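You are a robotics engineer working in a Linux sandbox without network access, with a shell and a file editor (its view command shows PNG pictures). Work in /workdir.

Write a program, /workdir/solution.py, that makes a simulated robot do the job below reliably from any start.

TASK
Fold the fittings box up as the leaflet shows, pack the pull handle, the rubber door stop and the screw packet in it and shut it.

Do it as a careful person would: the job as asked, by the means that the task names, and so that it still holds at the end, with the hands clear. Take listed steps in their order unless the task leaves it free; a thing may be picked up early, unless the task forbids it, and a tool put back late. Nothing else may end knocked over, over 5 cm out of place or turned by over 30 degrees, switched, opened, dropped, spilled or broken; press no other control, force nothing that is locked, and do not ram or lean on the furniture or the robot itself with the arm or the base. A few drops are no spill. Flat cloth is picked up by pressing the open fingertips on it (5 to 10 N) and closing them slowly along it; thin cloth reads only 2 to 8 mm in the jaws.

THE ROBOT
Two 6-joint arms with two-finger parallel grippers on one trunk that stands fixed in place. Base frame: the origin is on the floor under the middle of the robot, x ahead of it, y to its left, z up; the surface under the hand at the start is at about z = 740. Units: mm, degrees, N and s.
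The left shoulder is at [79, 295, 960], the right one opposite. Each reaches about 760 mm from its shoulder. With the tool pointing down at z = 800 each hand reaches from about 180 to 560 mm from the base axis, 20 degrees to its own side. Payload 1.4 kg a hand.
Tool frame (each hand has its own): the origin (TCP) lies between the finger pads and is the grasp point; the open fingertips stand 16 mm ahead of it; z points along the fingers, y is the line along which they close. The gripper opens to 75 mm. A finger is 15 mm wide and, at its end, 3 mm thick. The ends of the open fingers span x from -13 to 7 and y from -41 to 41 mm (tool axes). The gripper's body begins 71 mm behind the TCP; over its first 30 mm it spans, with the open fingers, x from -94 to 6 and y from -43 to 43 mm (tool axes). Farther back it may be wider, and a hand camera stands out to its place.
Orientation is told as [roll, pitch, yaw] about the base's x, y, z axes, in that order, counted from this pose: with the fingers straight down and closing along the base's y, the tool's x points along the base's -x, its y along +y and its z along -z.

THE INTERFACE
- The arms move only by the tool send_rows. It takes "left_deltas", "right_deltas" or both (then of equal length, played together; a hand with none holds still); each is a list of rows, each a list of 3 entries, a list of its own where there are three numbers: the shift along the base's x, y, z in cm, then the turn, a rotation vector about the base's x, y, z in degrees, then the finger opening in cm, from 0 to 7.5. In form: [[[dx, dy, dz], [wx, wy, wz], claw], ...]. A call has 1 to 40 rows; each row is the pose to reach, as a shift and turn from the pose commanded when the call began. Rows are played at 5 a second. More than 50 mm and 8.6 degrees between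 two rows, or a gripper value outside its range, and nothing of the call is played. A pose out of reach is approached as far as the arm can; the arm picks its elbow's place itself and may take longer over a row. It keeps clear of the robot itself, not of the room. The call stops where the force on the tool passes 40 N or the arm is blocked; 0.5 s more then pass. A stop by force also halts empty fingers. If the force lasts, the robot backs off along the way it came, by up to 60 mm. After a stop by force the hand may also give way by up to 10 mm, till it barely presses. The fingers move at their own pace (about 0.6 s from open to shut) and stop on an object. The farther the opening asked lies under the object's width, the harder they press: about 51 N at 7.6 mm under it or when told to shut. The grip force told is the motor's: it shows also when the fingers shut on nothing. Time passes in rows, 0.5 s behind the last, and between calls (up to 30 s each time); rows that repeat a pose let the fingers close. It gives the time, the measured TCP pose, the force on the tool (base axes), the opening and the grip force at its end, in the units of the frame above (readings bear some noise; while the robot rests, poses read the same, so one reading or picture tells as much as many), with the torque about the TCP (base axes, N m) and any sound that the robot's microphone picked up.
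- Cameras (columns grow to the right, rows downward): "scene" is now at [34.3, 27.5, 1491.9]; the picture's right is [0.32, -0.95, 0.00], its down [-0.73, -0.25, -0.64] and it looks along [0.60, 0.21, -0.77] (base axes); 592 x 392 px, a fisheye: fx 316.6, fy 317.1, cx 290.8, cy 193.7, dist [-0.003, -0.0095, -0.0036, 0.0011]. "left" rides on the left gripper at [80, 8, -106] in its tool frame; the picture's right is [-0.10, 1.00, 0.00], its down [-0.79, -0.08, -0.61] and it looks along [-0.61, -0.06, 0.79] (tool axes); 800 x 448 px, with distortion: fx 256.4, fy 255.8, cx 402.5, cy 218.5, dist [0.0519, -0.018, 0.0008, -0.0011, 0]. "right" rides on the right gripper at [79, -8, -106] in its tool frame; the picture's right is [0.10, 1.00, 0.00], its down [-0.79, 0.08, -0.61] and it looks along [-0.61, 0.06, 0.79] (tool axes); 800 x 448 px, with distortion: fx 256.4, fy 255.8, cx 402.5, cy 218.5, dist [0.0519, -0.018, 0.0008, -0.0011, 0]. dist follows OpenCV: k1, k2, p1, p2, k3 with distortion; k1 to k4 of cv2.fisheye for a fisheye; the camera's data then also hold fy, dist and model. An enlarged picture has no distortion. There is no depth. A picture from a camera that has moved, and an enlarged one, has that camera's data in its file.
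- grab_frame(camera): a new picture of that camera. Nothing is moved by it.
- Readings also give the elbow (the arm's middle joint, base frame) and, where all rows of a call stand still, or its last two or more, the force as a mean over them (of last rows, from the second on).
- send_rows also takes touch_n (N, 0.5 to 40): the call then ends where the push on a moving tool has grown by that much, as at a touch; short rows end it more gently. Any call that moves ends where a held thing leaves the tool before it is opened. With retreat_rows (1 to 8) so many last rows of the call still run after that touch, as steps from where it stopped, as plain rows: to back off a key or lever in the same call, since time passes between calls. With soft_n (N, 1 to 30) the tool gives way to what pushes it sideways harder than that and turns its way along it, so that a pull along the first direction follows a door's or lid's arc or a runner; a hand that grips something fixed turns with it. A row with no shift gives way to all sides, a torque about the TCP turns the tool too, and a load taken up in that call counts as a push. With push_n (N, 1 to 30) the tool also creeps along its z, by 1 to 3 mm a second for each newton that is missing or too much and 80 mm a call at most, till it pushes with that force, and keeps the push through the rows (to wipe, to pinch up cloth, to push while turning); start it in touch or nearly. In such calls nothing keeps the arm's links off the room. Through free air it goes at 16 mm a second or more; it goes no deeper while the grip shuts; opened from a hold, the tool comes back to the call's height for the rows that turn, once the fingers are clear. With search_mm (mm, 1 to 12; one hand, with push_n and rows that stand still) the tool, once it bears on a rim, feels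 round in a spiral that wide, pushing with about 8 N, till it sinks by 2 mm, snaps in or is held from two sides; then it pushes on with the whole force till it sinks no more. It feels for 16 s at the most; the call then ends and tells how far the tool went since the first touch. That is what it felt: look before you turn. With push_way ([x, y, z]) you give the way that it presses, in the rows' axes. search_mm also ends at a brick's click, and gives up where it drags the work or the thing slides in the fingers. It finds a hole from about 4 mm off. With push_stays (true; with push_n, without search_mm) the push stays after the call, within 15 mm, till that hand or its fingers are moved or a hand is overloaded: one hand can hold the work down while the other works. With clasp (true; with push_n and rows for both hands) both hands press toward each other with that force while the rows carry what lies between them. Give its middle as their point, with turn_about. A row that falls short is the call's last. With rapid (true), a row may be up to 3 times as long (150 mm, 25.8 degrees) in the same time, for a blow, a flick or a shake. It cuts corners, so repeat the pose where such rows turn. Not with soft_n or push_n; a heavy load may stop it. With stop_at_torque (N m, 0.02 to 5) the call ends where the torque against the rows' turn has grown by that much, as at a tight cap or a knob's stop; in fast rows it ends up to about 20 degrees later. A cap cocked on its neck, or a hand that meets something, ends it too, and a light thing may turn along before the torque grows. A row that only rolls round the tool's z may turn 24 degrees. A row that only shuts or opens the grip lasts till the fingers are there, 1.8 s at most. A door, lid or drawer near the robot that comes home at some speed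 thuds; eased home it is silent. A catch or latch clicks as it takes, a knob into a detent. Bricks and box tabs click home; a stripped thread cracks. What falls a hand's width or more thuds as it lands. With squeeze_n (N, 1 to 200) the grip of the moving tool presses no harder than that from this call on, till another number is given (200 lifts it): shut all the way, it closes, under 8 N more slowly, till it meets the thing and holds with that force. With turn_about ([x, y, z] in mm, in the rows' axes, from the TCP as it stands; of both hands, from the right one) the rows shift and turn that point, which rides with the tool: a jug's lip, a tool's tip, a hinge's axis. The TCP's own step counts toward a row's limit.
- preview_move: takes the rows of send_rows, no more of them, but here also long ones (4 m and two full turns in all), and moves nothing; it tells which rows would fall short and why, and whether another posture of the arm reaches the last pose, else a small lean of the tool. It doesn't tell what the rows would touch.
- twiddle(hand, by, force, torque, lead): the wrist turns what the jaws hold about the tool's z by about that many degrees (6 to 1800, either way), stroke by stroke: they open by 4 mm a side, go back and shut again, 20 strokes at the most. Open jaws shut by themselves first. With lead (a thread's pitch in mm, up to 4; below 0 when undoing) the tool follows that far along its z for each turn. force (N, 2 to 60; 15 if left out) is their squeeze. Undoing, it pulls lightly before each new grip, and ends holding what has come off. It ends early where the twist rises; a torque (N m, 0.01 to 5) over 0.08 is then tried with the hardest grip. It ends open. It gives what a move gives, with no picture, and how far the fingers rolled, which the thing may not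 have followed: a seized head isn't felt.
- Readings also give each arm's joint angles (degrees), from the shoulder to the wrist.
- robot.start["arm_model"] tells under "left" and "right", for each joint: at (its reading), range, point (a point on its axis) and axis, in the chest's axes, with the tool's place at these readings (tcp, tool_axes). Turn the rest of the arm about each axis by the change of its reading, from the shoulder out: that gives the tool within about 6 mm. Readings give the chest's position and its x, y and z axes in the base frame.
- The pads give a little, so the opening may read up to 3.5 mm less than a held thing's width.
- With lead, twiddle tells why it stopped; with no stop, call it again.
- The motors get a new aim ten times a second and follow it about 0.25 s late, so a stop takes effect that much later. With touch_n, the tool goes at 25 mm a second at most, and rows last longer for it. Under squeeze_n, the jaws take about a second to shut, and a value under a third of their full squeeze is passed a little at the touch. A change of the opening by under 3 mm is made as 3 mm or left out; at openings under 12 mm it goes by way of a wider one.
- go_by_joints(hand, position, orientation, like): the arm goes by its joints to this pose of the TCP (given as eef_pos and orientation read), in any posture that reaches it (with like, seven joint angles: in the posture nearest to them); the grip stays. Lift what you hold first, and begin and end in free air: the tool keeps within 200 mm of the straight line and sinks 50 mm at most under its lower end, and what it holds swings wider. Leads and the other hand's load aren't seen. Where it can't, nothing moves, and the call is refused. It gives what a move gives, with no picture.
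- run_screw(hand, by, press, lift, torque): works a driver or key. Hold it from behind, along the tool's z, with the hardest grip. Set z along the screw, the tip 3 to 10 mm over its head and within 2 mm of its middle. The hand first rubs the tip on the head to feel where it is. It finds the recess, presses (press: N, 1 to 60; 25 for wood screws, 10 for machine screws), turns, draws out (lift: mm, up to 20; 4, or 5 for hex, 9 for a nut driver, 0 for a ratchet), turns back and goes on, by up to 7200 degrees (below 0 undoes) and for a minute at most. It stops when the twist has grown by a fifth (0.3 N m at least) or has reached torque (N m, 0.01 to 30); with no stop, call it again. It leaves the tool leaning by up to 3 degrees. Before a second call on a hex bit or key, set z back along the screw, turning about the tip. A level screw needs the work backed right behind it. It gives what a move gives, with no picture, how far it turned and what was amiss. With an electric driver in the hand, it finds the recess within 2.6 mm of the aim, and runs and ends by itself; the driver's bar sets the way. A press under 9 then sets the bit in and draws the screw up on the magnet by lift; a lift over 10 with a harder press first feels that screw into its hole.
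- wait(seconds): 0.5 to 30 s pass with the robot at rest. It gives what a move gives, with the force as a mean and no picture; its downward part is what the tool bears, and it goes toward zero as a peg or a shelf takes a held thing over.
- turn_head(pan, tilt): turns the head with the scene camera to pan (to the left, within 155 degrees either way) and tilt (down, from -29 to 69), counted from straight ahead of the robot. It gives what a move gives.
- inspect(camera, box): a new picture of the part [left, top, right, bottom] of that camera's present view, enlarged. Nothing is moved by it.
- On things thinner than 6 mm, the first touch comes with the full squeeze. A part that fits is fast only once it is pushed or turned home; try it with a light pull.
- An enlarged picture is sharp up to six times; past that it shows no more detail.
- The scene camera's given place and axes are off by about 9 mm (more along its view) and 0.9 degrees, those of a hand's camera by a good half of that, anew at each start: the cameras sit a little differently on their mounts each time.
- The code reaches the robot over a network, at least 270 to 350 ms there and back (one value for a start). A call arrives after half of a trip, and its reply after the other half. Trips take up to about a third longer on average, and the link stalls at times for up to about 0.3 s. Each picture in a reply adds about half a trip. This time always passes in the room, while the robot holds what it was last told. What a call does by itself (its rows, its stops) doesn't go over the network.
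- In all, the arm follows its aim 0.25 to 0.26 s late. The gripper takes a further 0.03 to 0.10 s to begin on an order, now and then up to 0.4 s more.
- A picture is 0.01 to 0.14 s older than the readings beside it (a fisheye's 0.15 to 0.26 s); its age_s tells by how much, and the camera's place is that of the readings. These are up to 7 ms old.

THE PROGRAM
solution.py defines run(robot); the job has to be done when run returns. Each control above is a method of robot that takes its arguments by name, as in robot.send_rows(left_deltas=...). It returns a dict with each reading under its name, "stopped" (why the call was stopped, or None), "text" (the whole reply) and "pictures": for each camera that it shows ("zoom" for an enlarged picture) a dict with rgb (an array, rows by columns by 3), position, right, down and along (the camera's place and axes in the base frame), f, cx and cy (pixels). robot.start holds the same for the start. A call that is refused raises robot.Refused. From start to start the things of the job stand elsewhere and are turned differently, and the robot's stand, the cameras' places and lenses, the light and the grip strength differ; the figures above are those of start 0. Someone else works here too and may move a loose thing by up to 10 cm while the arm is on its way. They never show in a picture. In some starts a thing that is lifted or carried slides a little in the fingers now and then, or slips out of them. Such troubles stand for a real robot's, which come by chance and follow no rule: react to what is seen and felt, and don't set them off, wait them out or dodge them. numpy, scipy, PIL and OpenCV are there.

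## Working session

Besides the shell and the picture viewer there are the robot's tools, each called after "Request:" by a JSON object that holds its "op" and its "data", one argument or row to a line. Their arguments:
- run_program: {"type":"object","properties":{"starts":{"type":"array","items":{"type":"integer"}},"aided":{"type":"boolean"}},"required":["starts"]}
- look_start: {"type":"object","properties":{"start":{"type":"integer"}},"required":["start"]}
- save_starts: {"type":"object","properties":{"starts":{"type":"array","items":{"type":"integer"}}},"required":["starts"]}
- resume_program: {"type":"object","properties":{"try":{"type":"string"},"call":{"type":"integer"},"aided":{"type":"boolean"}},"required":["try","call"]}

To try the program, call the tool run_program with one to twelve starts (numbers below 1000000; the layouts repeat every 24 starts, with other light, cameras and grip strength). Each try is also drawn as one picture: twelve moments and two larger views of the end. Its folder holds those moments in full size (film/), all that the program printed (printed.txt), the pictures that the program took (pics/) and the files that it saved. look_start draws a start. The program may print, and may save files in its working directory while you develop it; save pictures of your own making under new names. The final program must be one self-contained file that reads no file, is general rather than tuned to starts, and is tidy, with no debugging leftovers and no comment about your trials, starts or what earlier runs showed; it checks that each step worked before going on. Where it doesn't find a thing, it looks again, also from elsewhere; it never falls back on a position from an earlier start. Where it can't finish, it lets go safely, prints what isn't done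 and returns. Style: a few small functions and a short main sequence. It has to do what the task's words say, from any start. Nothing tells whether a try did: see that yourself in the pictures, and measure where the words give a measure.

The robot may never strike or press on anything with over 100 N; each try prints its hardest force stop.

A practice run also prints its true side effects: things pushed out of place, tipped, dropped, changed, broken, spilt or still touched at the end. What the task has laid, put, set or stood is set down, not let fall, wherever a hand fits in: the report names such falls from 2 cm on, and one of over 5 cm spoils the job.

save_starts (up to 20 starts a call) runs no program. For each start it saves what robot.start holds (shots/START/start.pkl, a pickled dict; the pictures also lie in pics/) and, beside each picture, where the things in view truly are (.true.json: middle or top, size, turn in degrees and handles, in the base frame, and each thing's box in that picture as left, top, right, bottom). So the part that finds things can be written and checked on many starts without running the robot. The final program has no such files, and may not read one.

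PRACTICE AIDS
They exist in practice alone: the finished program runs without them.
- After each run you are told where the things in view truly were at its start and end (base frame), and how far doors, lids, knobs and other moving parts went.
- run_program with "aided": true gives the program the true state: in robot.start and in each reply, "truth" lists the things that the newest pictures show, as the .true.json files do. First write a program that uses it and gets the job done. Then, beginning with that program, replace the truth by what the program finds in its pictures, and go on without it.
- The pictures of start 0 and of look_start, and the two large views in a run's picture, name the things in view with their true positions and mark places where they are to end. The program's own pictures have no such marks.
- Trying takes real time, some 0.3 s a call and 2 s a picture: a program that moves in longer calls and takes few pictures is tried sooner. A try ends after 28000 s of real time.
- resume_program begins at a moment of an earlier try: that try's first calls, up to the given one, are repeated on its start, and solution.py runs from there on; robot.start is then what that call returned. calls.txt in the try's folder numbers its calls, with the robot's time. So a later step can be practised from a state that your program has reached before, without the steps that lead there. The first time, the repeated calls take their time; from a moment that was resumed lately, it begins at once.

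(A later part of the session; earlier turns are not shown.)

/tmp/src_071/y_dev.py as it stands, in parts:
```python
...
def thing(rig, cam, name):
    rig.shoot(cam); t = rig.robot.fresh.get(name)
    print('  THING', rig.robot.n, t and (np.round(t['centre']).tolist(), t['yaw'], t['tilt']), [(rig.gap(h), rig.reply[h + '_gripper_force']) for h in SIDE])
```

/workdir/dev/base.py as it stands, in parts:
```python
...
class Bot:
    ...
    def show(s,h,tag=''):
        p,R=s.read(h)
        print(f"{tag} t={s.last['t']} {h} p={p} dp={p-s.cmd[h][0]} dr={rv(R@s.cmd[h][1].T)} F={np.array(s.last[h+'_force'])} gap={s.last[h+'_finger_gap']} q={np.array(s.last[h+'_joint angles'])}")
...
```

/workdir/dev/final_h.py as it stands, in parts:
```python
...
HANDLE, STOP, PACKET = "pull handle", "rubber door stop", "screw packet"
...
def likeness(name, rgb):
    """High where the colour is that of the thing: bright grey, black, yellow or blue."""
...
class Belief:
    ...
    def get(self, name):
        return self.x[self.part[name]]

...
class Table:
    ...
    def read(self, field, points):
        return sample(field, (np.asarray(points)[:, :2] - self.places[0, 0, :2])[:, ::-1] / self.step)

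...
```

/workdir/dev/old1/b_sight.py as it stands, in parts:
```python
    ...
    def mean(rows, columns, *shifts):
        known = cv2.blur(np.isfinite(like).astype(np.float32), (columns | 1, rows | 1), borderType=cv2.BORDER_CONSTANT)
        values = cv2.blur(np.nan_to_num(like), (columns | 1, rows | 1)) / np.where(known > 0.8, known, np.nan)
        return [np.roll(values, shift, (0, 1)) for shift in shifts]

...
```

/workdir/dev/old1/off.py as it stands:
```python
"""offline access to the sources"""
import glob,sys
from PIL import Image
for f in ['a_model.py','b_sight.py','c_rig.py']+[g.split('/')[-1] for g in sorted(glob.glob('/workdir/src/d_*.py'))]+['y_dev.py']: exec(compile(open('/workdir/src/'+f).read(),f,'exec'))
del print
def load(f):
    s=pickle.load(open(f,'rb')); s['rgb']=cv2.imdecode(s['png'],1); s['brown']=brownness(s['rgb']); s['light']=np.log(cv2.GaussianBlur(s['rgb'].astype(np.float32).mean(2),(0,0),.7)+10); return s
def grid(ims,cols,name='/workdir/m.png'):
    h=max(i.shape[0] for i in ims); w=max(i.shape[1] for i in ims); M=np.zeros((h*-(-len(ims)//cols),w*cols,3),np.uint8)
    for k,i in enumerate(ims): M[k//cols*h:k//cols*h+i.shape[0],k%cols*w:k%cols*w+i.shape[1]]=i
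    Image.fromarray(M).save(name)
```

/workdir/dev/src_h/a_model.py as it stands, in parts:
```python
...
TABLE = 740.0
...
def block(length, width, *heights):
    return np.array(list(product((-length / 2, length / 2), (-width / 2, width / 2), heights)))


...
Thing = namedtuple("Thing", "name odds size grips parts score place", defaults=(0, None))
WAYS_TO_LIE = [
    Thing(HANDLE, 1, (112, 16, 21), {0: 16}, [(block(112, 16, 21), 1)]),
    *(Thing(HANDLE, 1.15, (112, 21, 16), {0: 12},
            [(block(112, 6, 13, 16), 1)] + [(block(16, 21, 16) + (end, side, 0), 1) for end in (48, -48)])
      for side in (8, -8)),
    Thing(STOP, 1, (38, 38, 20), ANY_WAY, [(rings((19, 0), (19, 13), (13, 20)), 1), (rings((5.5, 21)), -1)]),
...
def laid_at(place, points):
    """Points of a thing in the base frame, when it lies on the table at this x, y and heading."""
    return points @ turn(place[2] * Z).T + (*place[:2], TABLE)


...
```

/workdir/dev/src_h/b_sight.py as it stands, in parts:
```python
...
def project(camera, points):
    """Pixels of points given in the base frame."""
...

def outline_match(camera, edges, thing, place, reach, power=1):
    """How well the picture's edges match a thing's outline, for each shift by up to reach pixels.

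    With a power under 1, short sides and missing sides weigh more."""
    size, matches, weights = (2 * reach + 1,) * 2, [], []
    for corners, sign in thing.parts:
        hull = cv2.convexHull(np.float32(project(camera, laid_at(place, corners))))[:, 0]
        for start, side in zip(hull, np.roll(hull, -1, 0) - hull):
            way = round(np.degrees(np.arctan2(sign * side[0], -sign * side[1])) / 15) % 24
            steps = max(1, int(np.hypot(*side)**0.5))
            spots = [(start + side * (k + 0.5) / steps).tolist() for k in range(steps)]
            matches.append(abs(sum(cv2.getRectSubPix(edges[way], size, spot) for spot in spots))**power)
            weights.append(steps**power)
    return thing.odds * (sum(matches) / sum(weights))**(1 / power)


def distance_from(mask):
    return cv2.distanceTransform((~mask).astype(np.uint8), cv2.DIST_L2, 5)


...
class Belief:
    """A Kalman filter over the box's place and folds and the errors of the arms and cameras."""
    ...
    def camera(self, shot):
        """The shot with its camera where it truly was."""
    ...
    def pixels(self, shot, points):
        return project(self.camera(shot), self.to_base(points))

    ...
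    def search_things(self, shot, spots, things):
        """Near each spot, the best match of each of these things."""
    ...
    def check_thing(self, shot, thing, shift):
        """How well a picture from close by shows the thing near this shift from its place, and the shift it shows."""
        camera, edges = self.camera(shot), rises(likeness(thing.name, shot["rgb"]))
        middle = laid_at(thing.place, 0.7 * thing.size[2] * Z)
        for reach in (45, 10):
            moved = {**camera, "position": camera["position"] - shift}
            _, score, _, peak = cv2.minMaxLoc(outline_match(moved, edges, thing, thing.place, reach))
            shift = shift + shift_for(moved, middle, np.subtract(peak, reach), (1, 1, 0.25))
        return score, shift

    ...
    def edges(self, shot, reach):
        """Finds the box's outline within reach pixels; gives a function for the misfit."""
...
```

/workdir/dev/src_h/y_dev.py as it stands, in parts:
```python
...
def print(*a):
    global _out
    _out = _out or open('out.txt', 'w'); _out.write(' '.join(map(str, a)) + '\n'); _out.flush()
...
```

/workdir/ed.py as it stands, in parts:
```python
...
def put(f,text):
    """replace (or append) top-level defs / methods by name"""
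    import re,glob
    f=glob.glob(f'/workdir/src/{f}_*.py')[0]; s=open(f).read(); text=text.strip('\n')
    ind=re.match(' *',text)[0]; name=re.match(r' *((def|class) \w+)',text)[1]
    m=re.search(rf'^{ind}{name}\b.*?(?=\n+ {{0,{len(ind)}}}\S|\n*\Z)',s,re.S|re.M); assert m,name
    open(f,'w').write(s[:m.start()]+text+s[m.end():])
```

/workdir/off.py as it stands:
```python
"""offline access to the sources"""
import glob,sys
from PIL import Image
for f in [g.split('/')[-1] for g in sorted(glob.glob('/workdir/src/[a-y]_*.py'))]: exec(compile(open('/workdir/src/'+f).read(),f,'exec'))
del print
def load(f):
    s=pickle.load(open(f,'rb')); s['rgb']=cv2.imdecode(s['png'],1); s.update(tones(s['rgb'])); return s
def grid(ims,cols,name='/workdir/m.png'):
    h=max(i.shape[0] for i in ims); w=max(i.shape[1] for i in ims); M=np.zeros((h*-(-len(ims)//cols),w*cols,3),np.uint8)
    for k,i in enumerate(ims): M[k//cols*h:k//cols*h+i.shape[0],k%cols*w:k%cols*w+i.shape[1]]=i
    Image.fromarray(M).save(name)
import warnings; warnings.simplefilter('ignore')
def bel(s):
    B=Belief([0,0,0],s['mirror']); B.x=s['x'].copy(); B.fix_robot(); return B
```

View /workdir/m.png

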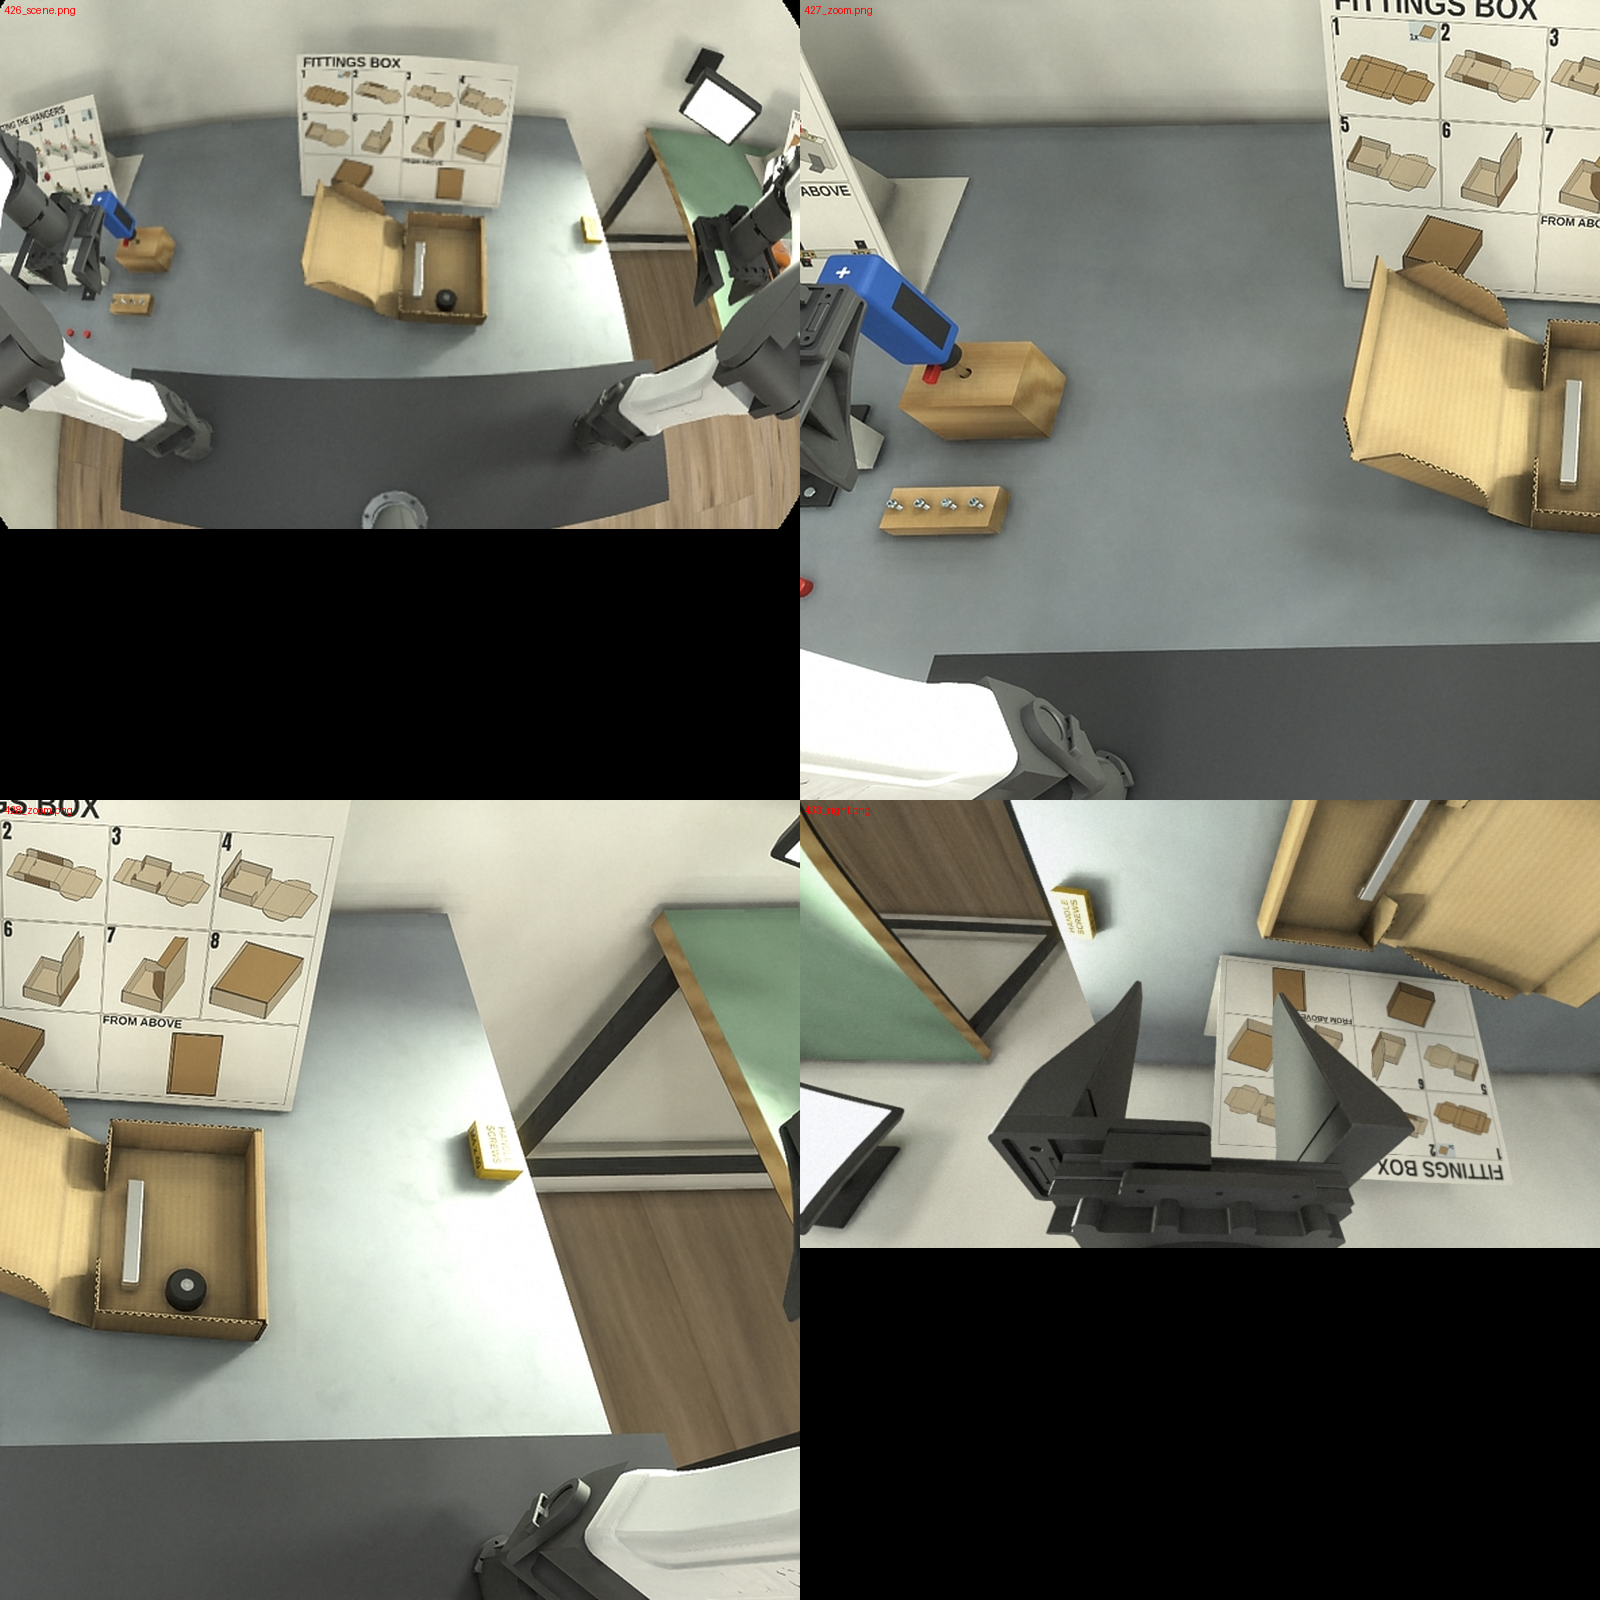

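```bash
cd /workdir; ls *.py | tr '\n' ' '; cat src/y_dev.py | head -150; ls runs | tail -30; df -h . | tail -1
```

```text
cal.py cal2.py cal3.py clr.py coll.py dry.py dry2.py dry3.py dstep.py e.py ed.py ends.py findtest.py fit2.py fitv.py forces.py fr.py fw.py kc.py kc2.py kc3.py lay.py lf.py lf2.py miss.py mont.py mq.py mv.py off.py plan.py poses.py q.py sd.py selfclr.py sh.py sh2.py sht.py sht2.py solution.py summ.py t1.py t10.py t11.py t12.py t2.py t3.py t4.py t5.py t6.py t7.py t8.py t9.py tabs.py tips.py v.py zs.py # ---- development hooks
import sys, os, pickle, time, builtins, json
np.set_printoptions(suppress=True, precision=1, linewidth=220)
_out = None
def print(*a):
    global _out
    _out = _out or open('out.txt', 'w'); _out.write(' '.join(map(str, a)) + '\n'); _out.flush()
def startno(): return int(os.getcwd().split('start')[-1].split('_')[0])
class Tap:
    def __init__(s, robot, n=0): s._r = robot; s.n = n; s.start = robot.start; s.Refused = robot.Refused; s.T = {}; s.fresh = {}; s.fresh_sd = 0
    def __getattr__(s, name):
        def call(**kw):
            r = getattr(s._r, name)(**kw); s.n += 1
            if name in ('grab_frame', 'inspect') and r.get('truth'):
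                s.fresh = {t['name']: t for t in r['truth']}; s.T.update(s.fresh)
            for t in r.get('truth') or []:
                if t['name'].endswith('screwdriver'):
                    now = np.array([*t['centre'], t.get('yaw', 0), t.get('tilt', 0)], float)
                    if abs(now - s.fresh_sd).max() > .5: print('DRIVER', s.n, name, now.round().astype(int).tolist()); s.fresh_sd = now
            if name in ('send_rows', 'go_by_joints'):
                extra = [l for l in r['text'].split('\n') if not l.startswith(('t:', 'left_', 'right_', 'chest', 'head', 'truth', 'stops so far')) and 'joints allow' not in l]
                if extra or r['stopped']: print('NOTE', s.n, [e[:260] for e in extra])
            return r
        return call
def true_name(n, mirror):
    n = n.replace('far', 'right' if mirror > 0 else 'left').replace('near', 'left' if mirror > 0 else 'right').replace('wing', 'lid wing')
    return 'fittings box ' + {'front': 'front wall', 'top': 'wall top', 'inner': 'inner wall', 'back': 'back wall', 'flap': 'lid flap'}.get(n, n)
def short(n): return ''.join(w[0] for w in n.split()) if ' ' in n else n
def true_place(T, mirror):
    b = T['fittings box']; yaw = (b['yaw'] + 90) % 180 - 90
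    return np.array([*b['centre'][:2], yaw])
def true_angles(T, mirror): return {n: T[true_name(n, mirror)]['now'] for n in CREASES if true_name(n, mirror) in T}
_allowed = allowed; _warn = [0]
def allowed(hand, q):
    c = _allowed(hand, q); s = RIG and RIG[0]
    if s and sys._getframe(1).f_code.co_name == 'move' and abs(c - q).max() > .5 and _warn[0] != s.robot.n: _warn[0] = s.robot.n; print('CLIP', s.robot.n + 1, hand, q)
    return c
_S = np.array([[0, 0, 7, 3, 4], [0, -12, -5, -43, 19], [0, -96, 15, -72, 10], [0, -88, -54, -89, 14], [0, -11, 13, -81, 16], [0, -18, -19, -89, 8], [0, -38, -3, -127, 6], [0, 85, -2, -117, 9], [0, 32, 4, -119, 2], [1, 2, -8, -25, 39], [1, 30, -3, -4, 28], [1, -65, -11, 1, 29], [2, -2, 7, 0, 65], [2, -1, 2, -60, 33], [2, 0, 0, -130, 35]], float)
_S = np.r_[_S, _S[[1, 2, 3, 4, 5]] * [1, 1, -1, 1, 1]]
def arm_balls(h, q, g):
    S = np.r_[_S, [[0, x, s * (g / 2 + y), z, r] for s in (1, -1) for x, y, z, r in ((3, 2, 12, 4), (0, 8, -15, 9), (-8, 15, -52, 16), (-50, 10, -55, 12))]]
    p, a, R = chain(h, q); f = S[:, 0].astype(int)
    Rs = np.array([R, turn(q[0] * Z) @ turn(sum(q[1:4]) * Y), turn(q[0] * Z) @ turn(sum(q[1:3]) * Y)])
    return p[[-1, 4, 3]][f] + np.einsum('kij,kj->ki', Rs[f], S[:, 1:4] * [1, SIDE[h], 1]), S[:, 4]
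_motor_aim = Rig.motor_aim; NOW = {}; LEAST = [(999,)]
def motor_aim(s, hand, row):
    q, press = _motor_aim(s, hand, row)
    if sys._getframe(1).f_code.co_name == 'move':
        NOW[hand] = arm_balls(hand, q + s.belief.joint_error(hand, q, s.ways[hand]), max(row[GAP], min(s.gap(hand), 40)))
        (A, a), (C, c) = NOW['left'], NOW['right']; D = np.linalg.norm(A[:, None] - C, axis=2) - a[:, None] - c
        LEAST[0] = min(LEAST[0], (round(D.min()), *map(int, np.unravel_index(D.argmin(), D.shape))))
    return q, press
Rig.motor_aim = motor_aim
_move = Rig.move
def move(s, ways, *a, **kw):
    for h in SIDE: q = read_joints(s.reply, h); NOW[h] = arm_balls(h, q + s.belief.joint_error(h, q, s.ways[h]), s.gap(h))
    LEAST[0] = (999,); r = _move(s, ways, *a, **kw)
    if LEAST[0][0] < 22: print('CLOSE', s.robot.n, *LEAST[0], sys._getframe(1).f_code.co_name)
    for h in ways:
        k = s.last[h]; F = np.array(s.reply[h + '_force']) @ s.belief.frame()[1]
        pickle.dump((s.robot.n, h, s.aim[h], s.command[h], read_joints(s.reply, h), s.ways[h], k, r), open('moves.pkl', 'ab'))
        if VERBOSE[0]: print(f"{s.robot.n} {h[0]} at={k[AT].round()} o={k[3:6].round()+0} d={(s.where(h) - k[AT]).round()+0} f={k[FORCE].round()+0} F={0-F.round()} g={s.gap(h):.0f}".replace('. ', ' ').replace('.]', ']').replace('  ', ' ').replace('  ', ' ').replace('[ ', '').replace('[', '').replace(']', ''))
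    return r
Rig.move = move; VERBOSE = [1]
_shoot = Rig.shoot
def shoot(s, name, *a, **kw):
    shot = _shoot(s, name, *a, **kw); os.makedirs('shots', exist_ok=True)
    pickle.dump({**{k: v for k, v in shot.items() if k not in ('brown', 'rgb', 'slope', 'fluting')}, 'png': cv2.imencode('.png', shot['rgb'])[1], 'T': s.robot.fresh, 'n': s.robot.n, 'x': s.belief.x.copy(), 'mirror': s.belief.mirror, 'args': a}, open(f'shots/{s.robot.n:03d}.pkl', 'wb'))
    return shot
Rig.shoot = shoot
TOLD = {}
def tell(rig, tag=''):
    T = rig.robot.fresh; m = rig.belief.mirror
    N = {short(n): a for n, a in true_angles(T, m).items()}
    if 'fittings box' in T: N.update(zip(('x', 'y', 'yaw', 'tilt'), [*true_place(T, m), T['fittings box']['tilt']]))
    N = {n: a for n, a in N.items() if abs(a - TOLD.get(n, 0)) > 1.6}; TOLD.update(N)
    print('   T', rig.robot.n, ' '.join(f'{n}={a:.0f}' for n, a in N.items()), tag)
def peek(rig, cam):
    if PEEK[0]: rig.shoot(cam); tell(rig)
PEEK = [0]
_look = look
def look(rig, *choices):
    B = rig.belief; names = [n for c in choices for n in c[0]]
    try: shot = _look(rig, *choices)
    except Failed as e:
        print('LOOKFAIL', e)
        raise
    pickle.dump((rig.robot.n, choices), open('looks.pkl', 'ab'))
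    T = rig.robot.fresh; A = true_angles(T, B.mirror)
    tag = '| saw ' + ' '.join(f'{short(n)}={rig.angle(n):.0f}' + (f'({A[n]:.0f})' if abs(A.get(n, rig.angle(n)) - rig.angle(n)) > 3 else '') for n in names) + f' fit {SHARE[-1]:.2f}'
    tell(rig, tag + (f" err {B.get('place') - true_place(T, B.mirror)}" if 'fittings box' in T else f" at {B.get('place')}"))
    if ADOPT:
        B.set_folds({n: A[n] for n in names if n in A})
        if 'front' in names and A.get('front', 0) > 84 and A.get('top', 0) + A.get('inner', 99) > 165: B.set_folds(LOCKED)
    return shot
_update = Belief.update; SHARE = []
def update(s, *a): SHARE.append(_update(s, *a)); return SHARE[-1]
Belief.update = update
_check = Belief.check_thing; RIG = []; SCORES = []; _trust = Table.trust
def trust(s, t): r = _trust(s, t); SCORES.append(t._replace(score=t.score * r)); return r
def pose_no(t): return [w.parts is t.parts for w in WAYS_TO_LIE].index(True) % 3
def check_thing(s, *a):
    r = _check(s, *a)
    if RIG: print('   near', f'{r[0]:.2f}', r[1].round())
    return r
Table.trust = trust; Belief.check_thing = check_thing
_find = find_things; FOUND = {}
def find_things(rig, *a):
    SCORES.clear(); f = _find(rig, *a); T = rig.robot.T; o = []
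    for t in f:
        n, p = t.name, t.place
        if np.linalg.norm(p[:2] - FOUND.get(n, 0)) > 4:
            o.append(f"{n[:4]}{pose_no(t) or ''} {p.round().astype(int).tolist()} {t.score:.2f}/{max(m.score for m in SCORES if m.name == n and np.linalg.norm((m.place - p)[:2]) > 70):.2f}".replace(', ', ',') + (f" e{np.linalg.norm(p[:2] - T[n]['centre'][:2]):.0f}" + f" t{T[n]['tilt']}" * (T[n]['tilt'] > 10) if n in T else ''))
        FOUND[n] = p[:2]
    if o: print('   found', rig.robot.n, *o)
    return f
_pick = pick_up
def pick_up(rig, table, grips):
    g = _pick(rig, table, grips)
    print('PICK', rig.robot.n, grips[0].thing.name[:4], g and f'c{g.cost:.0f} p{g.pitch} g{rig.gap(g.hand):.0f}'); return g
def save(rig, tag):
    d = {k: v for k, v in rig.__dict__.items() if k not in ('robot', 'reply', 'belief')}
    pickle.dump((d, rig.belief.__dict__, rig.robot.n), open(f'ck_{tag}.pkl', 'wb')); print('CHECKPOINT', tag, rig.robot.n, f"t={rig.reply['t']:.0f}")
def restore(robot, folder, tag):
    d, b, n = pickle.load(open(f'/workdir/runs/{folder}_start{startno()}/ck_{tag}.pkl', 'rb'))
    rig = Rig(Tap(robot, n)); rig.__dict__.update(d); rig.belief = Belief([0, 0, 0], 1); new = rig.belief
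    if len(b['x']) < len(new.x):
        k = np.delete(np.arange(len(new.x)), 3); new.x[k] = b['x']; new.spread[np.ix_(k, k)] = b['spread']; new.mirror, new.brink = b['mirror'], b.get('brink', 0)
    else: new.__dict__.update(b)
    return rig
class Failed(Exception):
    def __init__(s, m): super().__init__(m); print('FAILED', RIG and RIG[0].robot.n, m, np.round(SHARE[-8:], 2).tolist() if 'agree' in m else '')
def restore_at(robot, folder, n):
    import glob
    d = f'/workdir/runs/{folder}_start{startno()}'
    tag = max((pickle.load(open(f, 'rb'))[2], f.split('ck_')[1][:-4]) for f in glob.glob(d + '/ck_*.pkl') if pickle.load(open(f, 'rb'))[2] <= n)[1]
    rig = restore(robot, folder, tag); rig.robot.n = n; f = open(d + '/moves.pkl', 'rb'); rig.later = []
    try:
        while 1:
            k, h, aim, cmd, _, ways, last, _ = pickle.load(f)
            if k <= n: rig.aim[h], rig.command[h], rig.ways[h], rig.last[h] = aim, cmd, ways, last
            else: rig.later.append((k, h, last))
    except EOFError: pass
    s = max(f for f in glob.glob(d + '/shots/*.pkl') if int(f[-7:-4]) <= n); rig.belief.x = pickle.load(open(s, 'rb'))['x']
    RIG[:] = [rig]; return rig
def see(rig, cam, name):
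    rig.shoot(cam); t = rig.robot.fresh.get(name)
    print('  THING', rig.robot.n, t and (np.round(t['centre']).tolist(), t['yaw'], t['tilt']), [(rig.gap(h), rig.reply[h + '_gripper_force']) for h in SIDE])
123_start311
124_start311
125_start311
126_start310
127_start310
128_start310
129_start299
129_start302
129_start304
129_start309
129_start313
129_start315
129_start316
129_start324
129_start325
129_start326
129_start327
129_start328
130_start329
130_start330
130_start331
130_start332
130_start333
130_start334
130_start335
130_start336
130_start337
130_start338
130_start339
130_start340
/dev/vda        252G   15G   67G  19% /
```

```bash
cd /workdir; cat > gl.py <<'E'
from off import *
ims=[]
for f,c in (('428_zoom',None),('433_right',(275,112)),('389_right',None),('387_right',None),('384_zoom',None)):
    a=np.array(Image.open(f'runs/130_start331/pics/{f}.png').convert('RGB'))
    L=likeness(PACKET,a)
    y,x=np.unravel_index(cv2.GaussianBlur(L,(0,0),8).argmax(),L.shape)
    if c: x,y=c
    print(f,a.shape,x,y)
    p=cv2.getRectSubPix(a,(120,120),(float(x),float(y))); l=cv2.getRectSubPix(L,(120,120),(float(x),float(y)))
    ims+= [cv2.resize(p,None,fx=3,fy=3,interpolation=cv2.INTER_NEAREST),cv2.resize(np.dstack([np.uint8(l/0.7*255)]*3),None,fx=3,fy=3,interpolation=cv2.INTER_NEAREST)]
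grid(ims,4)
E
python3 gl.py
```

```text
428_zoom (592, 592, 3) 358 271
433_right (448, 800, 3) 275 112
389_right (448, 800, 3) 265 88
387_right (448, 800, 3) 404 156
384_zoom (592, 592, 3) 297 247
```

View /workdir/m.png

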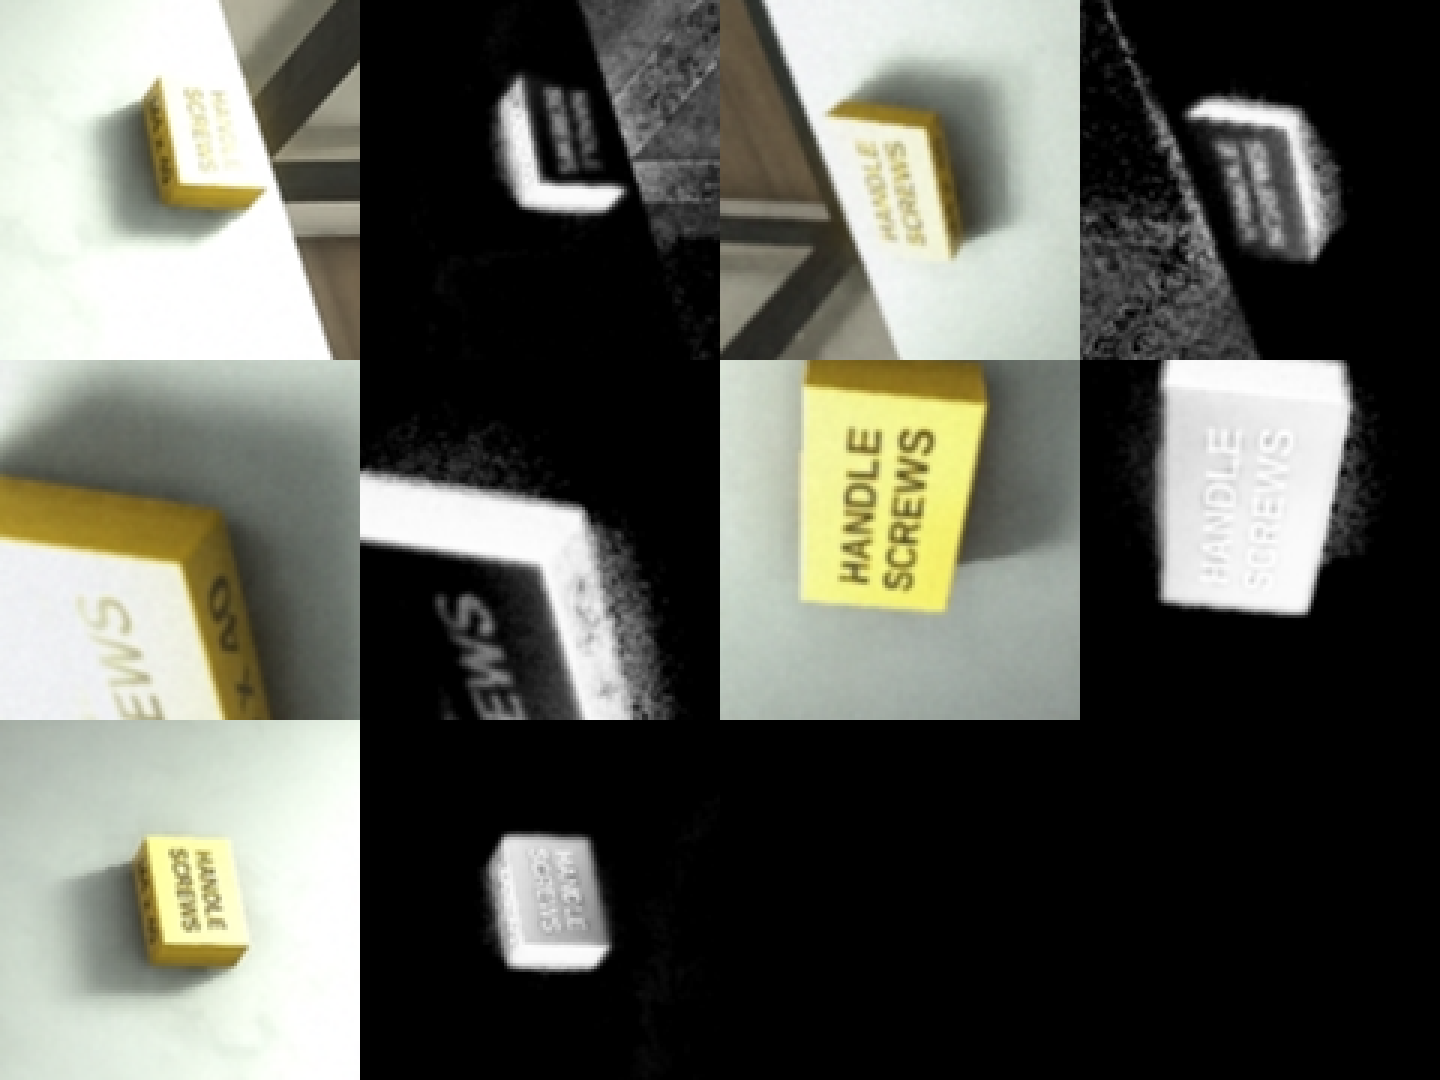

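```bash
cd /workdir; cat > low.py <<'E'
import glob,re,collections
R=collections.defaultdict(list)
for f in glob.glob('runs/*/out.txt'):
    if int(f.split('/')[1].split('_')[0])<95: continue
    for l in open(f):
        if 'found' in l:
            for m in re.finditer(r'(pull|rubb|scre)(\d?) \[([-\d,]+)\] ([\d.]+)/([\d.]+)(?: e(\d+))?',l):
                R[m[1]].append((float(m[4]),float(m[5]),m[6],m[3],f.split('/')[1],l.split()[1]))
for n,r in R.items():
    r.sort(); print(n,len(r))
    seen=set()
    for x in r:
        if x[4].split('_')[1] in seen: continue
        seen.add(x[4].split('_')[1]); print('  ',x)
        if len(seen)>7: break
    print('  big err',[x for x in r if x[2] and int(x[2])>25][:12])
E
python3 low.py; cat findtest.py | head -40; sed -n 195,240p src/a_model.py; cat src/x_main.py; head -20 src/a_model.py
```

```text
pull 136
   (0.66, 0.49, '4', '365,296,0', '121_start308', '291')
   (0.68, 0.48, '8', '252,367,102', '102_start2', '29')
   (0.69, 0.38, '6', '580,358,135', '129_start316', '273')
   (0.7, 0.38, '7', '597,350,171', '113_start299', '29')
   (0.7, 0.4, '17', '422,416,81', '121_start306', '278')
   (0.7, 0.43, '16', '352,367,138', '129_start309', '40')
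   (0.7, 0.44, '9', '490,279,0', '121_start310', '61')
   (0.72, 0.45, '9', '251,364,102', '113_start314', '29')
  big err []
rubb 122
   (0.76, 0.47, '11', '399,483,0', '129_start328', '29')
   (0.76, 0.47, '12', '398,483,0', '129_start304', '29')
   (0.8, 0.48, '9', '397,348,0', '113_start298', '297')
   (0.82, 0.48, '3', '330,-96,0', '121_start310', '344')
   (0.83, 0.34, '10', '714,456,0', '121_start306', '29')
   (0.83, 0.39, '24', '205,388,0', '121_start307', '29')
   (0.83, 0.43, '4', '597,318,0', '121_start308', '29')
   (0.83, 0.49, '7', '511,337,0', '121_start317', '29')
  big err []
scre 134
   (0.65, 0.21, '7', '464,-217,36', '102_start2', '43')
   (0.67, 0.25, '6', '454,-374,138', '102_start292', '29')
   (0.67, 0.36, '10', '466,-436,156', '113_start294', '29')
   (0.69, 0.34, '4', '541,-285,90', '121_start308', '63')
   (0.69, 0.42, '8', '459,-218,36', '113_start314', '29')
   (0.7, 0.26, '12', '562,-352,54', '129_start326', '29')
   (0.73, 0.24, '13', '397,-301,0', '121_start306', '46')
   (0.73, 0.4, '5', '598,-304,174', '121_start304', '29')
  big err []
"""findtest.py run:n ... ; n = the Table picture, the two zooms follow"""
from off import *
import types
def rigat(r,n):
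    L=[load(f'runs/{r}/shots/{k:03d}.pkl') for k in range(n,n+3)]; rig=Rig.__new__(Rig); rig.belief=bel(L[0]); it=iter(L); rig.work_x=393
    rig.belief.brink=pickle.load(open(f'runs/{r}/ck_calibrate.pkl','rb'))[1].get('brink',0)
    rig.overview=pickle.load(open(f'runs/{r}/ck_calibrate.pkl','rb'))[0]['overview']; find_driver(rig)
    rig.shoot=lambda *a:next(it); rig.robot=types.SimpleNamespace(n=n,T={k:v for s in L for k,v in s['T'].items()}); return rig
if __name__=='__main__':
  from multiprocessing import Pool
  def one(a):
    r,n=a.split(':'); rig=rigat(r,int(n)); t=Table(rig); t0=time.time(); FOUND.clear()
    try: f=find_things(rig,t,[])
    except Exception as e: print(a,'ERR',e,[(n[:4],round(max(m.score for m in SCORES if m.name==n),2)) for n in PLACES_IN_BOX]); return
    t1=time.time(); G=[plan_grips(rig,t,x,f)[0] for x in f]
    print('       ',a,f'{t1-t0:.1f}s {time.time()-t1:.1f}s',*[f'{g.hand[0]} c{g.cost:.0f} p{g.pitch} h{head_and_lean(g.frame)[0]:.0f} o{g.opening:.0f} {"W"*int(t.in_the_way(g.thing))};' for g in G],flush=True)
  for a in sys.argv[1:]: one(a)

def panel_seen(placed, eye, points, before=-np.inf):
    """The number of the panel that the eye sees toward each point, at least so far before it, or -1."""
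    nearest, seen = 1 - before / np.linalg.norm(points - eye, axis=1), np.full(len(points), -1)
    for number, (name, (frame, shift)) in enumerate(placed.items()):
        start, rays = (eye - shift) @ frame, (points - eye) @ frame
        depth = (CARD / 2 - start[2]) / (rays[:, 2] + 1e-9)
        hit = (depth > 0) & (depth < nearest) & within(PANELS[name][3], start + rays * depth[:, None])
        nearest[hit], seen[hit] = depth[hit], number
    return seen


# ---------------------------------------------------------------- the things

def block(length, width, *heights):
    return np.array(list(product((-length / 2, length / 2), (-width / 2, width / 2), heights)))


def rings(*sizes):
    return np.array([turn(angle * Z) @ (radius, 0, height) for radius, height in sizes for angle in range(0, 360, 30)])


HANDLE, STOP, PACKET = "pull handle", "rubber door stop", "screw packet"
PLACES_IN_BOX = {HANDLE: (0, 40), STOP: (-53, -15), PACKET: (24, -15)}
ANY_WAY = dict.fromkeys(range(0, 180, 15), 38)
# odds: what a match counts; grips: the width in the jaws for each heading of the hand; parts: solids that show
# more (1) or less (-1) of the thing's colour than what is round them; score and place: how well and where it was seen
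Thing = namedtuple("Thing", "name odds size grips parts score place", defaults=(0, None))
WAYS_TO_LIE = [
    Thing(HANDLE, 1, (112, 16, 21), {0: 16}, [(block(112, 16, 21), 1)]),
    *(Thing(HANDLE, 1.15, (112, 21, 16), {0: 12},
            [(block(112, 6, 13, 16), 1)] + [(block(16, 21, 16) + (end, side, 0), 1) for end in (48, -48)])
      for side in (8, -8)),
    Thing(STOP, 1, (38, 38, 20), ANY_WAY, [(rings((19, 0), (19, 13), (13, 20)), 1), (rings((5.5, 21)), -1)]),
    Thing(STOP, 0.92, (38, 38, 20), ANY_WAY, [(rings((13, 0), (19, 7), (19, 20)), 1)]),
    Thing(STOP, 0.9, (38, 20, 38), {90: 38}, [(rings((19, -8), (19, 8))[:, (0, 2, 1)] + 19 * Z, 1)]),
    Thing(PACKET, 1, (60, 40, 20), {0: 40, 90: 60}, [(block(60, 40, 0, 20), 1)]),
    Thing(PACKET, 0.9, (60, 20, 40), {0: 20}, [(block(60, 20, 0, 40), 1)]),
    Thing(PACKET, 0.9, (40, 20, 60), {90: 40}, [(block(40, 20, 0, 60), 1)]),
]
DRIVER = Thing("screwdriver", 1, (42, 42, 226), {}, [(block(42, 42, 120, 226), 1)])


def on_end(thing):
    return thing.size[2] >= thing.size[0]

# ---------------------------------------------------------------- the job

STEPS = [clear_table, fold_sides, fold_back_ears, fold_front_ears, fold_front, raise_back, fold_wings_and_flap,
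         pack, shut]


def let_go(rig):
    for hand in SIDE:
        if rig.where(hand)[2] < 80:
            make_way(rig, hand)


def attempt(rig, step, tries=4):
    """Does a step; when it fails, looks at the box, draws it back to its place and does what is left of the step."""
    for done in range(tries):
        try:
            if done and step in STEPS[1:]:
                hands_aside(rig)
                look(rig)
                place_box(rig)
            return step(rig)
        except Failed:
            if done == tries - 1:
                raise
        finally:
            let_go(rig)


def run(robot):
    rig = Rig(robot)
    try:
        for step in [calibrate] + STEPS:
            attempt(rig, step)
    except (Failed, robot.Refused) as trouble:
        print(f"Not done from '{step.__name__}' on: {trouble}")
    hands_aside(rig)
"""Folds the fittings box, packs the pull handle, the door stop and the screw packet in it and shuts it.

The flat blank, whose shape is known, serves to calibrate the arms and cameras. Then one hand pins the card while the
other folds it, and the head's camera checks each fold. Units: mm, degrees, N."""
import re
from collections import namedtuple
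from copy import deepcopy
from itertools import product

import cv2
import numpy as np
from scipy.ndimage import map_coordinates
from scipy.spatial import KDTree
from scipy.spatial.distance import cdist
from scipy.spatial.transform import Rotation

TABLE = 740.0
X, Y, Z = np.eye(3)
```

```bash
cd /workdir; cat > e.py <<'E'
from ed import *
put('b','''def outline(camera, thing, place):
    """The sides of a thing's parts in a picture, each with its sign; one that opposite parts share does not show."""
    signs = Counter()
    for corners, sign in thing.parts:
        hull = cv2.convexHull(np.float32(project(camera, laid_at(place, corners))))[:, 0]
        for start, end in zip(hull, np.roll(hull, -1, 0)):
            signs[(*start, *(end - start))] += sign
    return [(*np.reshape(side, (2, 2)), sign) for side, sign in signs.items() if sign]


def outline_match(camera, edges, thing, place, reach, power=1):
    """How well the picture's edges match a thing's outline, for each shift by up to reach pixels.

    With a power under 1, short sides and missing sides weigh more."""
    size = (2 * reach + 1,) * 2
    match, weight = np.zeros(size, np.float32), 1e-6
    for start, side, sign in outline(camera, thing, place):
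        way = round(np.degrees(np.arctan2(sign * side[0], -sign * side[1])) / 15) % 24
        steps = max(1, int(np.hypot(*side)**0.5))
        spots = [(start + side * (k + 0.5) / steps).tolist() for k in range(steps)]
        match += abs(sum(cv2.getRectSubPix(edges[way], size, spot) for spot in spots))**power
        weight += steps**power
    return thing.odds * (match / weight)**(1 / power)
''') if 0 else None
E
cat ed.py; python3 - <<'E'
import re
s=open('/workdir/src/b_sight.py').read()
a=s.index('def outline_match('); b=s.index('def distance_from(')
new=open('/workdir/e.py').read().split("'''")[1]
s=s[:a]+new+'\n\n'+s[b:]
old='''        for reach in (45, 10):
            moved = {**camera, "position": camera["position"] - shift}
            _, score, _, peak = cv2.minMaxLoc(outline_match(moved, edges, thing, thing.place, reach))
'''
nw='''        looks = [thing, IN_GLARE] if thing.size == IN_GLARE.size else [thing]
        for reach in (45, 10):
            moved = {**camera, "position": camera["position"] - shift}
            _, score, _, peak = cv2.minMaxLoc(outline_match(moved, edges, thing, thing.place, reach))
'''
nw='''        ways = [way for way in WAYS_TO_LIE if way.size == thing.size]
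        for reach in (45, 10):
            moved = {**camera, "position": camera["position"] - shift}
            match = np.max([outline_match(moved, edges, way, thing.place, reach) for way in ways], 0)
            _, score, _, peak = cv2.minMaxLoc(match)
'''
assert old in s
s=s.replace(old,nw)
open('/workdir/src/b_sight.py','w').write(s)
s=open('/workdir/src/a_model.py').read()
s=s.replace('from collections import namedtuple','from collections import Counter, namedtuple')
old='''    Thing(PACKET, 0.9, (60, 20, 40)'''
s=s.replace(old,'''    Thing(PACKET, 0.8, (60, 40, 20), {0: 40, 90: 60}, [(block(60, 40, 0, 20), 1), (block(60, 40, 20), -1)]),  # in glare
'''+old)
open('/workdir/src/a_model.py','w').write(s)
E
cat > gl.py <<'E'
from off import *
import types
PW=[w for w in WAYS_TO_LIE if w.name==PACKET]
def search(shot,side,B=None):
    B=B or types.SimpleNamespace(camera=lambda s:s)
    spots = np.array(list(product(range(230, 800, 100), side * np.arange(50, 560, 100), [TABLE])))
    return Belief.search_things(B,shot,spots,PW)
def no(t): return [w.parts is t.parts for w in PW].index(True)
def pic(f):
    s={k:np.array(v) if isinstance(v,list) else v for k,v in json.load(open(f+'.json')).items()}
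    s['rgb']=np.array(Image.open(f+'.png').convert('RGB')); return s
if __name__=='__main__':
  for f in ('428_zoom','433_right','395_zoom','400_right','384_zoom'):
    s=pic('runs/130_start331/pics/'+f); M=search(s,-1)
    print(f)
    for k in range(4):
        L=sorted([m for m in M if no(m)==k],key=lambda m:-m.score)
        far=[m for m in L if np.hypot(*(m.place-L[0].place)[:2])>60]
        print('   ',k,f'{L[0].score:.2f}',L[0].place.round(),f'{far[0].score:.2f}',far[0].place.round())
E
python3 gl.py
```

```text
def sub(f,*pairs):
    f=f if '/' in f or f.endswith('.py') else __import__('glob').glob(f'/workdir/src/{f}_*.py')[0]
    s=open(f).read()
    for a,b in zip(pairs[::2],pairs[1::2]):
        assert a in s,(f,a); s=s.replace(a,b)
    open(f,'w').write(s)
def put(f,text):
    """replace (or append) top-level defs / methods by name"""
    import re,glob
    f=glob.glob(f'/workdir/src/{f}_*.py')[0]; s=open(f).read(); text=text.strip('\n')
    ind=re.match(' *',text)[0]; name=re.match(r' *((def|class) \w+)',text)[1]
    m=re.search(rf'^{ind}{name}\b.*?(?=\n+ {{0,{len(ind)}}}\S|\n*\Z)',s,re.S|re.M); assert m,name
    open(f,'w').write(s[:m.start()]+text+s[m.end():])
428_zoom
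    0 0.63 [ 483. -429.    0.] 0.38 [ 494. -163.   84.]
    1 0.69 [ 485. -431.  174.] 0.32 [334. -78. 174.]
    2 0.46 [ 485. -419.    0.] 0.32 [ 555. -198.   84.]
    3 0.36 [ 467. -431.   80.] 0.33 [ 555. -207.   90.]
433_right
    0 0.42 [ 460. -421.    0.] 0.36 [ 542. -203.   84.]
    1 0.50 [ 464. -430.  174.] 0.29 [ 542. -203.   84.]
    2 0.39 [ 451. -415.    0.] 0.34 [ 440. -172.  174.]
    3 0.44 [ 450. -406.    0.] 0.31 [ 620. -234.  160.]
395_zoom
    0 0.63 [ 483. -427.    0.] 0.38 [ 492. -161.   84.]
    1 0.68 [ 485. -431.  174.] 0.32 [334. -78. 174.]
    2 0.46 [ 485. -419.    0.] 0.33 [ 555. -198.   84.]
    3 0.34 [ 290. -146.   90.] 0.33 [ 469. -431.   80.]
400_right
    0 0.40 [ 460. -421.    0.] 0.35 [ 467. -142.   84.]
    1 0.51 [ 464. -430.  174.] 0.29 [ 553. -208.    0.]
    2 0.37 [ 449. -414.    0.] 0.34 [ 630. -235.  168.]
    3 0.42 [ 452. -407.    0.] 0.33 [ 449. -173.  170.]
384_zoom
    0 0.89 [ 506. -343.    0.] 0.38 [ 494. -163.   84.]
    1 0.57 [ 506. -343.    0.] 0.35 [333. -95. 174.]
    2 0.41 [ 504. -332.    0.] 0.33 [ 555. -198.   84.]
    3 0.48 [ 494. -331.    0.] 0.33 [ 290. -146.   90.]
```

```bash
cd /workdir; cat > gl2.py <<'E'
from gl import *
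def one(f):
    s=pickle.load(open(f,'rb')); a=s.get('args')
    if not(a and len(a)==2 and a[1]==340): return
    s=load(f); B=bel(s); M=search(s,np.sign(a[0][1]),B); T=s['T'].get(PACKET)
    c=np.array(T['centre'][:2]) if T else np.array([0,9999.])
    near=[max([m.score/m.odds for m in M if no(m)==k and np.hypot(*(m.place[:2]-c))<25],default=0) for k in range(4)]
    far=[max([(m.score/m.odds,*m.place.round()) for m in M if no(m)==k and np.hypot(*(m.place[:2]-c))>70],default=(0,)) for k in range(4)]
    return f,T and T['tilt'],near,far,bool(T)
if __name__=='__main__':
    from multiprocessing import Pool
    import random
    F=[f for d in glob.glob('runs/*') if int(d.split('/')[1].split('_')[0])>=100 for f in glob.glob(d+'/shots/*.pkl')]
    print(len(F)); t0=time.time()
    R=[r for r in Pool(4).imap_unordered(one,F,20) if r]
    pickle.dump(R,open('gl2.pkl','wb')); print(len(R),time.time()-t0)
    for k in range(4):
        L=sorted(((r[3][k],r[0],r[4]) for r in R),reverse=True)
        print(k,np.percentile([l[0][0] for l in L],[50,90,99,100])*100)
        for l in L[:5]: print('    ',np.round(l[0],2).tolist(),l[1:])
    N=np.array([r[2] for r in R if max(r[2])>0.5 and r[1]<10])
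    print(len(N),np.percentile(N,[0,1,10,50,90,100],axis=0)*100, (N[:,1]>N[:,0]).mean())
E
timeout 560 python3 gl2.py
```

```text
4939
```

```bash
cd /workdir; pgrep -fa gl2.py | head; nproc; uptime; ls -la gl2.pkl 2>&1; diff -r src dev/src_h | head -80; cmp solution.py dev/final_h.py && echo "solution = H"
```

```text
2
 19:14:45 up  4:54,  0 users,  load average: 0.00, 0.27, 1.53
ls: cannot access 'gl2.pkl': No such file or directory
diff -r src/a_model.py dev/src_h/a_model.py
6c6
< from collections import Counter, namedtuple
---
> from collections import namedtuple
232d231
<     Thing(PACKET, 0.8, (60, 40, 20), {0: 40, 90: 60}, [(block(60, 40, 0, 20), 1), (block(60, 40, 20), -1)]),  # in glare
diff -r src/b_sight.py dev/src_h/b_sight.py
67,76d66
< def outline(camera, thing, place):
<     """The sides of a thing's parts in a picture, each with its sign; one that opposite parts share does not show."""
<     signs = Counter()
<     for corners, sign in thing.parts:
<         hull = cv2.convexHull(np.float32(project(camera, laid_at(place, corners))))[:, 0]
<         for start, end in zip(hull, np.roll(hull, -1, 0)):
<             signs[(*start, *(end - start))] += sign
<     return [(*np.reshape(side, (2, 2)), sign) for side, sign in signs.items() if sign]
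< 
< 
81,89c71,80
<     size = (2 * reach + 1,) * 2
<     match, weight = np.zeros(size, np.float32), 1e-6
<     for start, side, sign in outline(camera, thing, place):
<         way = round(np.degrees(np.arctan2(sign * side[0], -sign * side[1])) / 15) % 24
<         steps = max(1, int(np.hypot(*side)**0.5))
<         spots = [(start + side * (k + 0.5) / steps).tolist() for k in range(steps)]
<         match += abs(sum(cv2.getRectSubPix(edges[way], size, spot) for spot in spots))**power
<         weight += steps**power
<     return thing.odds * (match / weight)**(1 / power)
---
>     size, matches, weights = (2 * reach + 1,) * 2, [], []
>     for corners, sign in thing.parts:
>         hull = cv2.convexHull(np.float32(project(camera, laid_at(place, corners))))[:, 0]
>         for start, side in zip(hull, np.roll(hull, -1, 0) - hull):
>             way = round(np.degrees(np.arctan2(sign * side[0], -sign * side[1])) / 15) % 24
>             steps = max(1, int(np.hypot(*side)**0.5))
>             spots = [(start + side * (k + 0.5) / steps).tolist() for k in range(steps)]
>             matches.append(abs(sum(cv2.getRectSubPix(edges[way], size, spot) for spot in spots))**power)
>             weights.append(steps**power)
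>     return thing.odds * (sum(matches) / sum(weights))**(1 / power)
271d261
<         ways = [way for way in WAYS_TO_LIE if way.size == thing.size]
274,275c264
<             match = np.max([outline_match(moved, edges, way, thing.place, reach) for way in ways], 0)
<             _, score, _, peak = cv2.minMaxLoc(match)
---
>             _, score, _, peak = cv2.minMaxLoc(outline_match(moved, edges, thing, thing.place, reach))
solution = H
```

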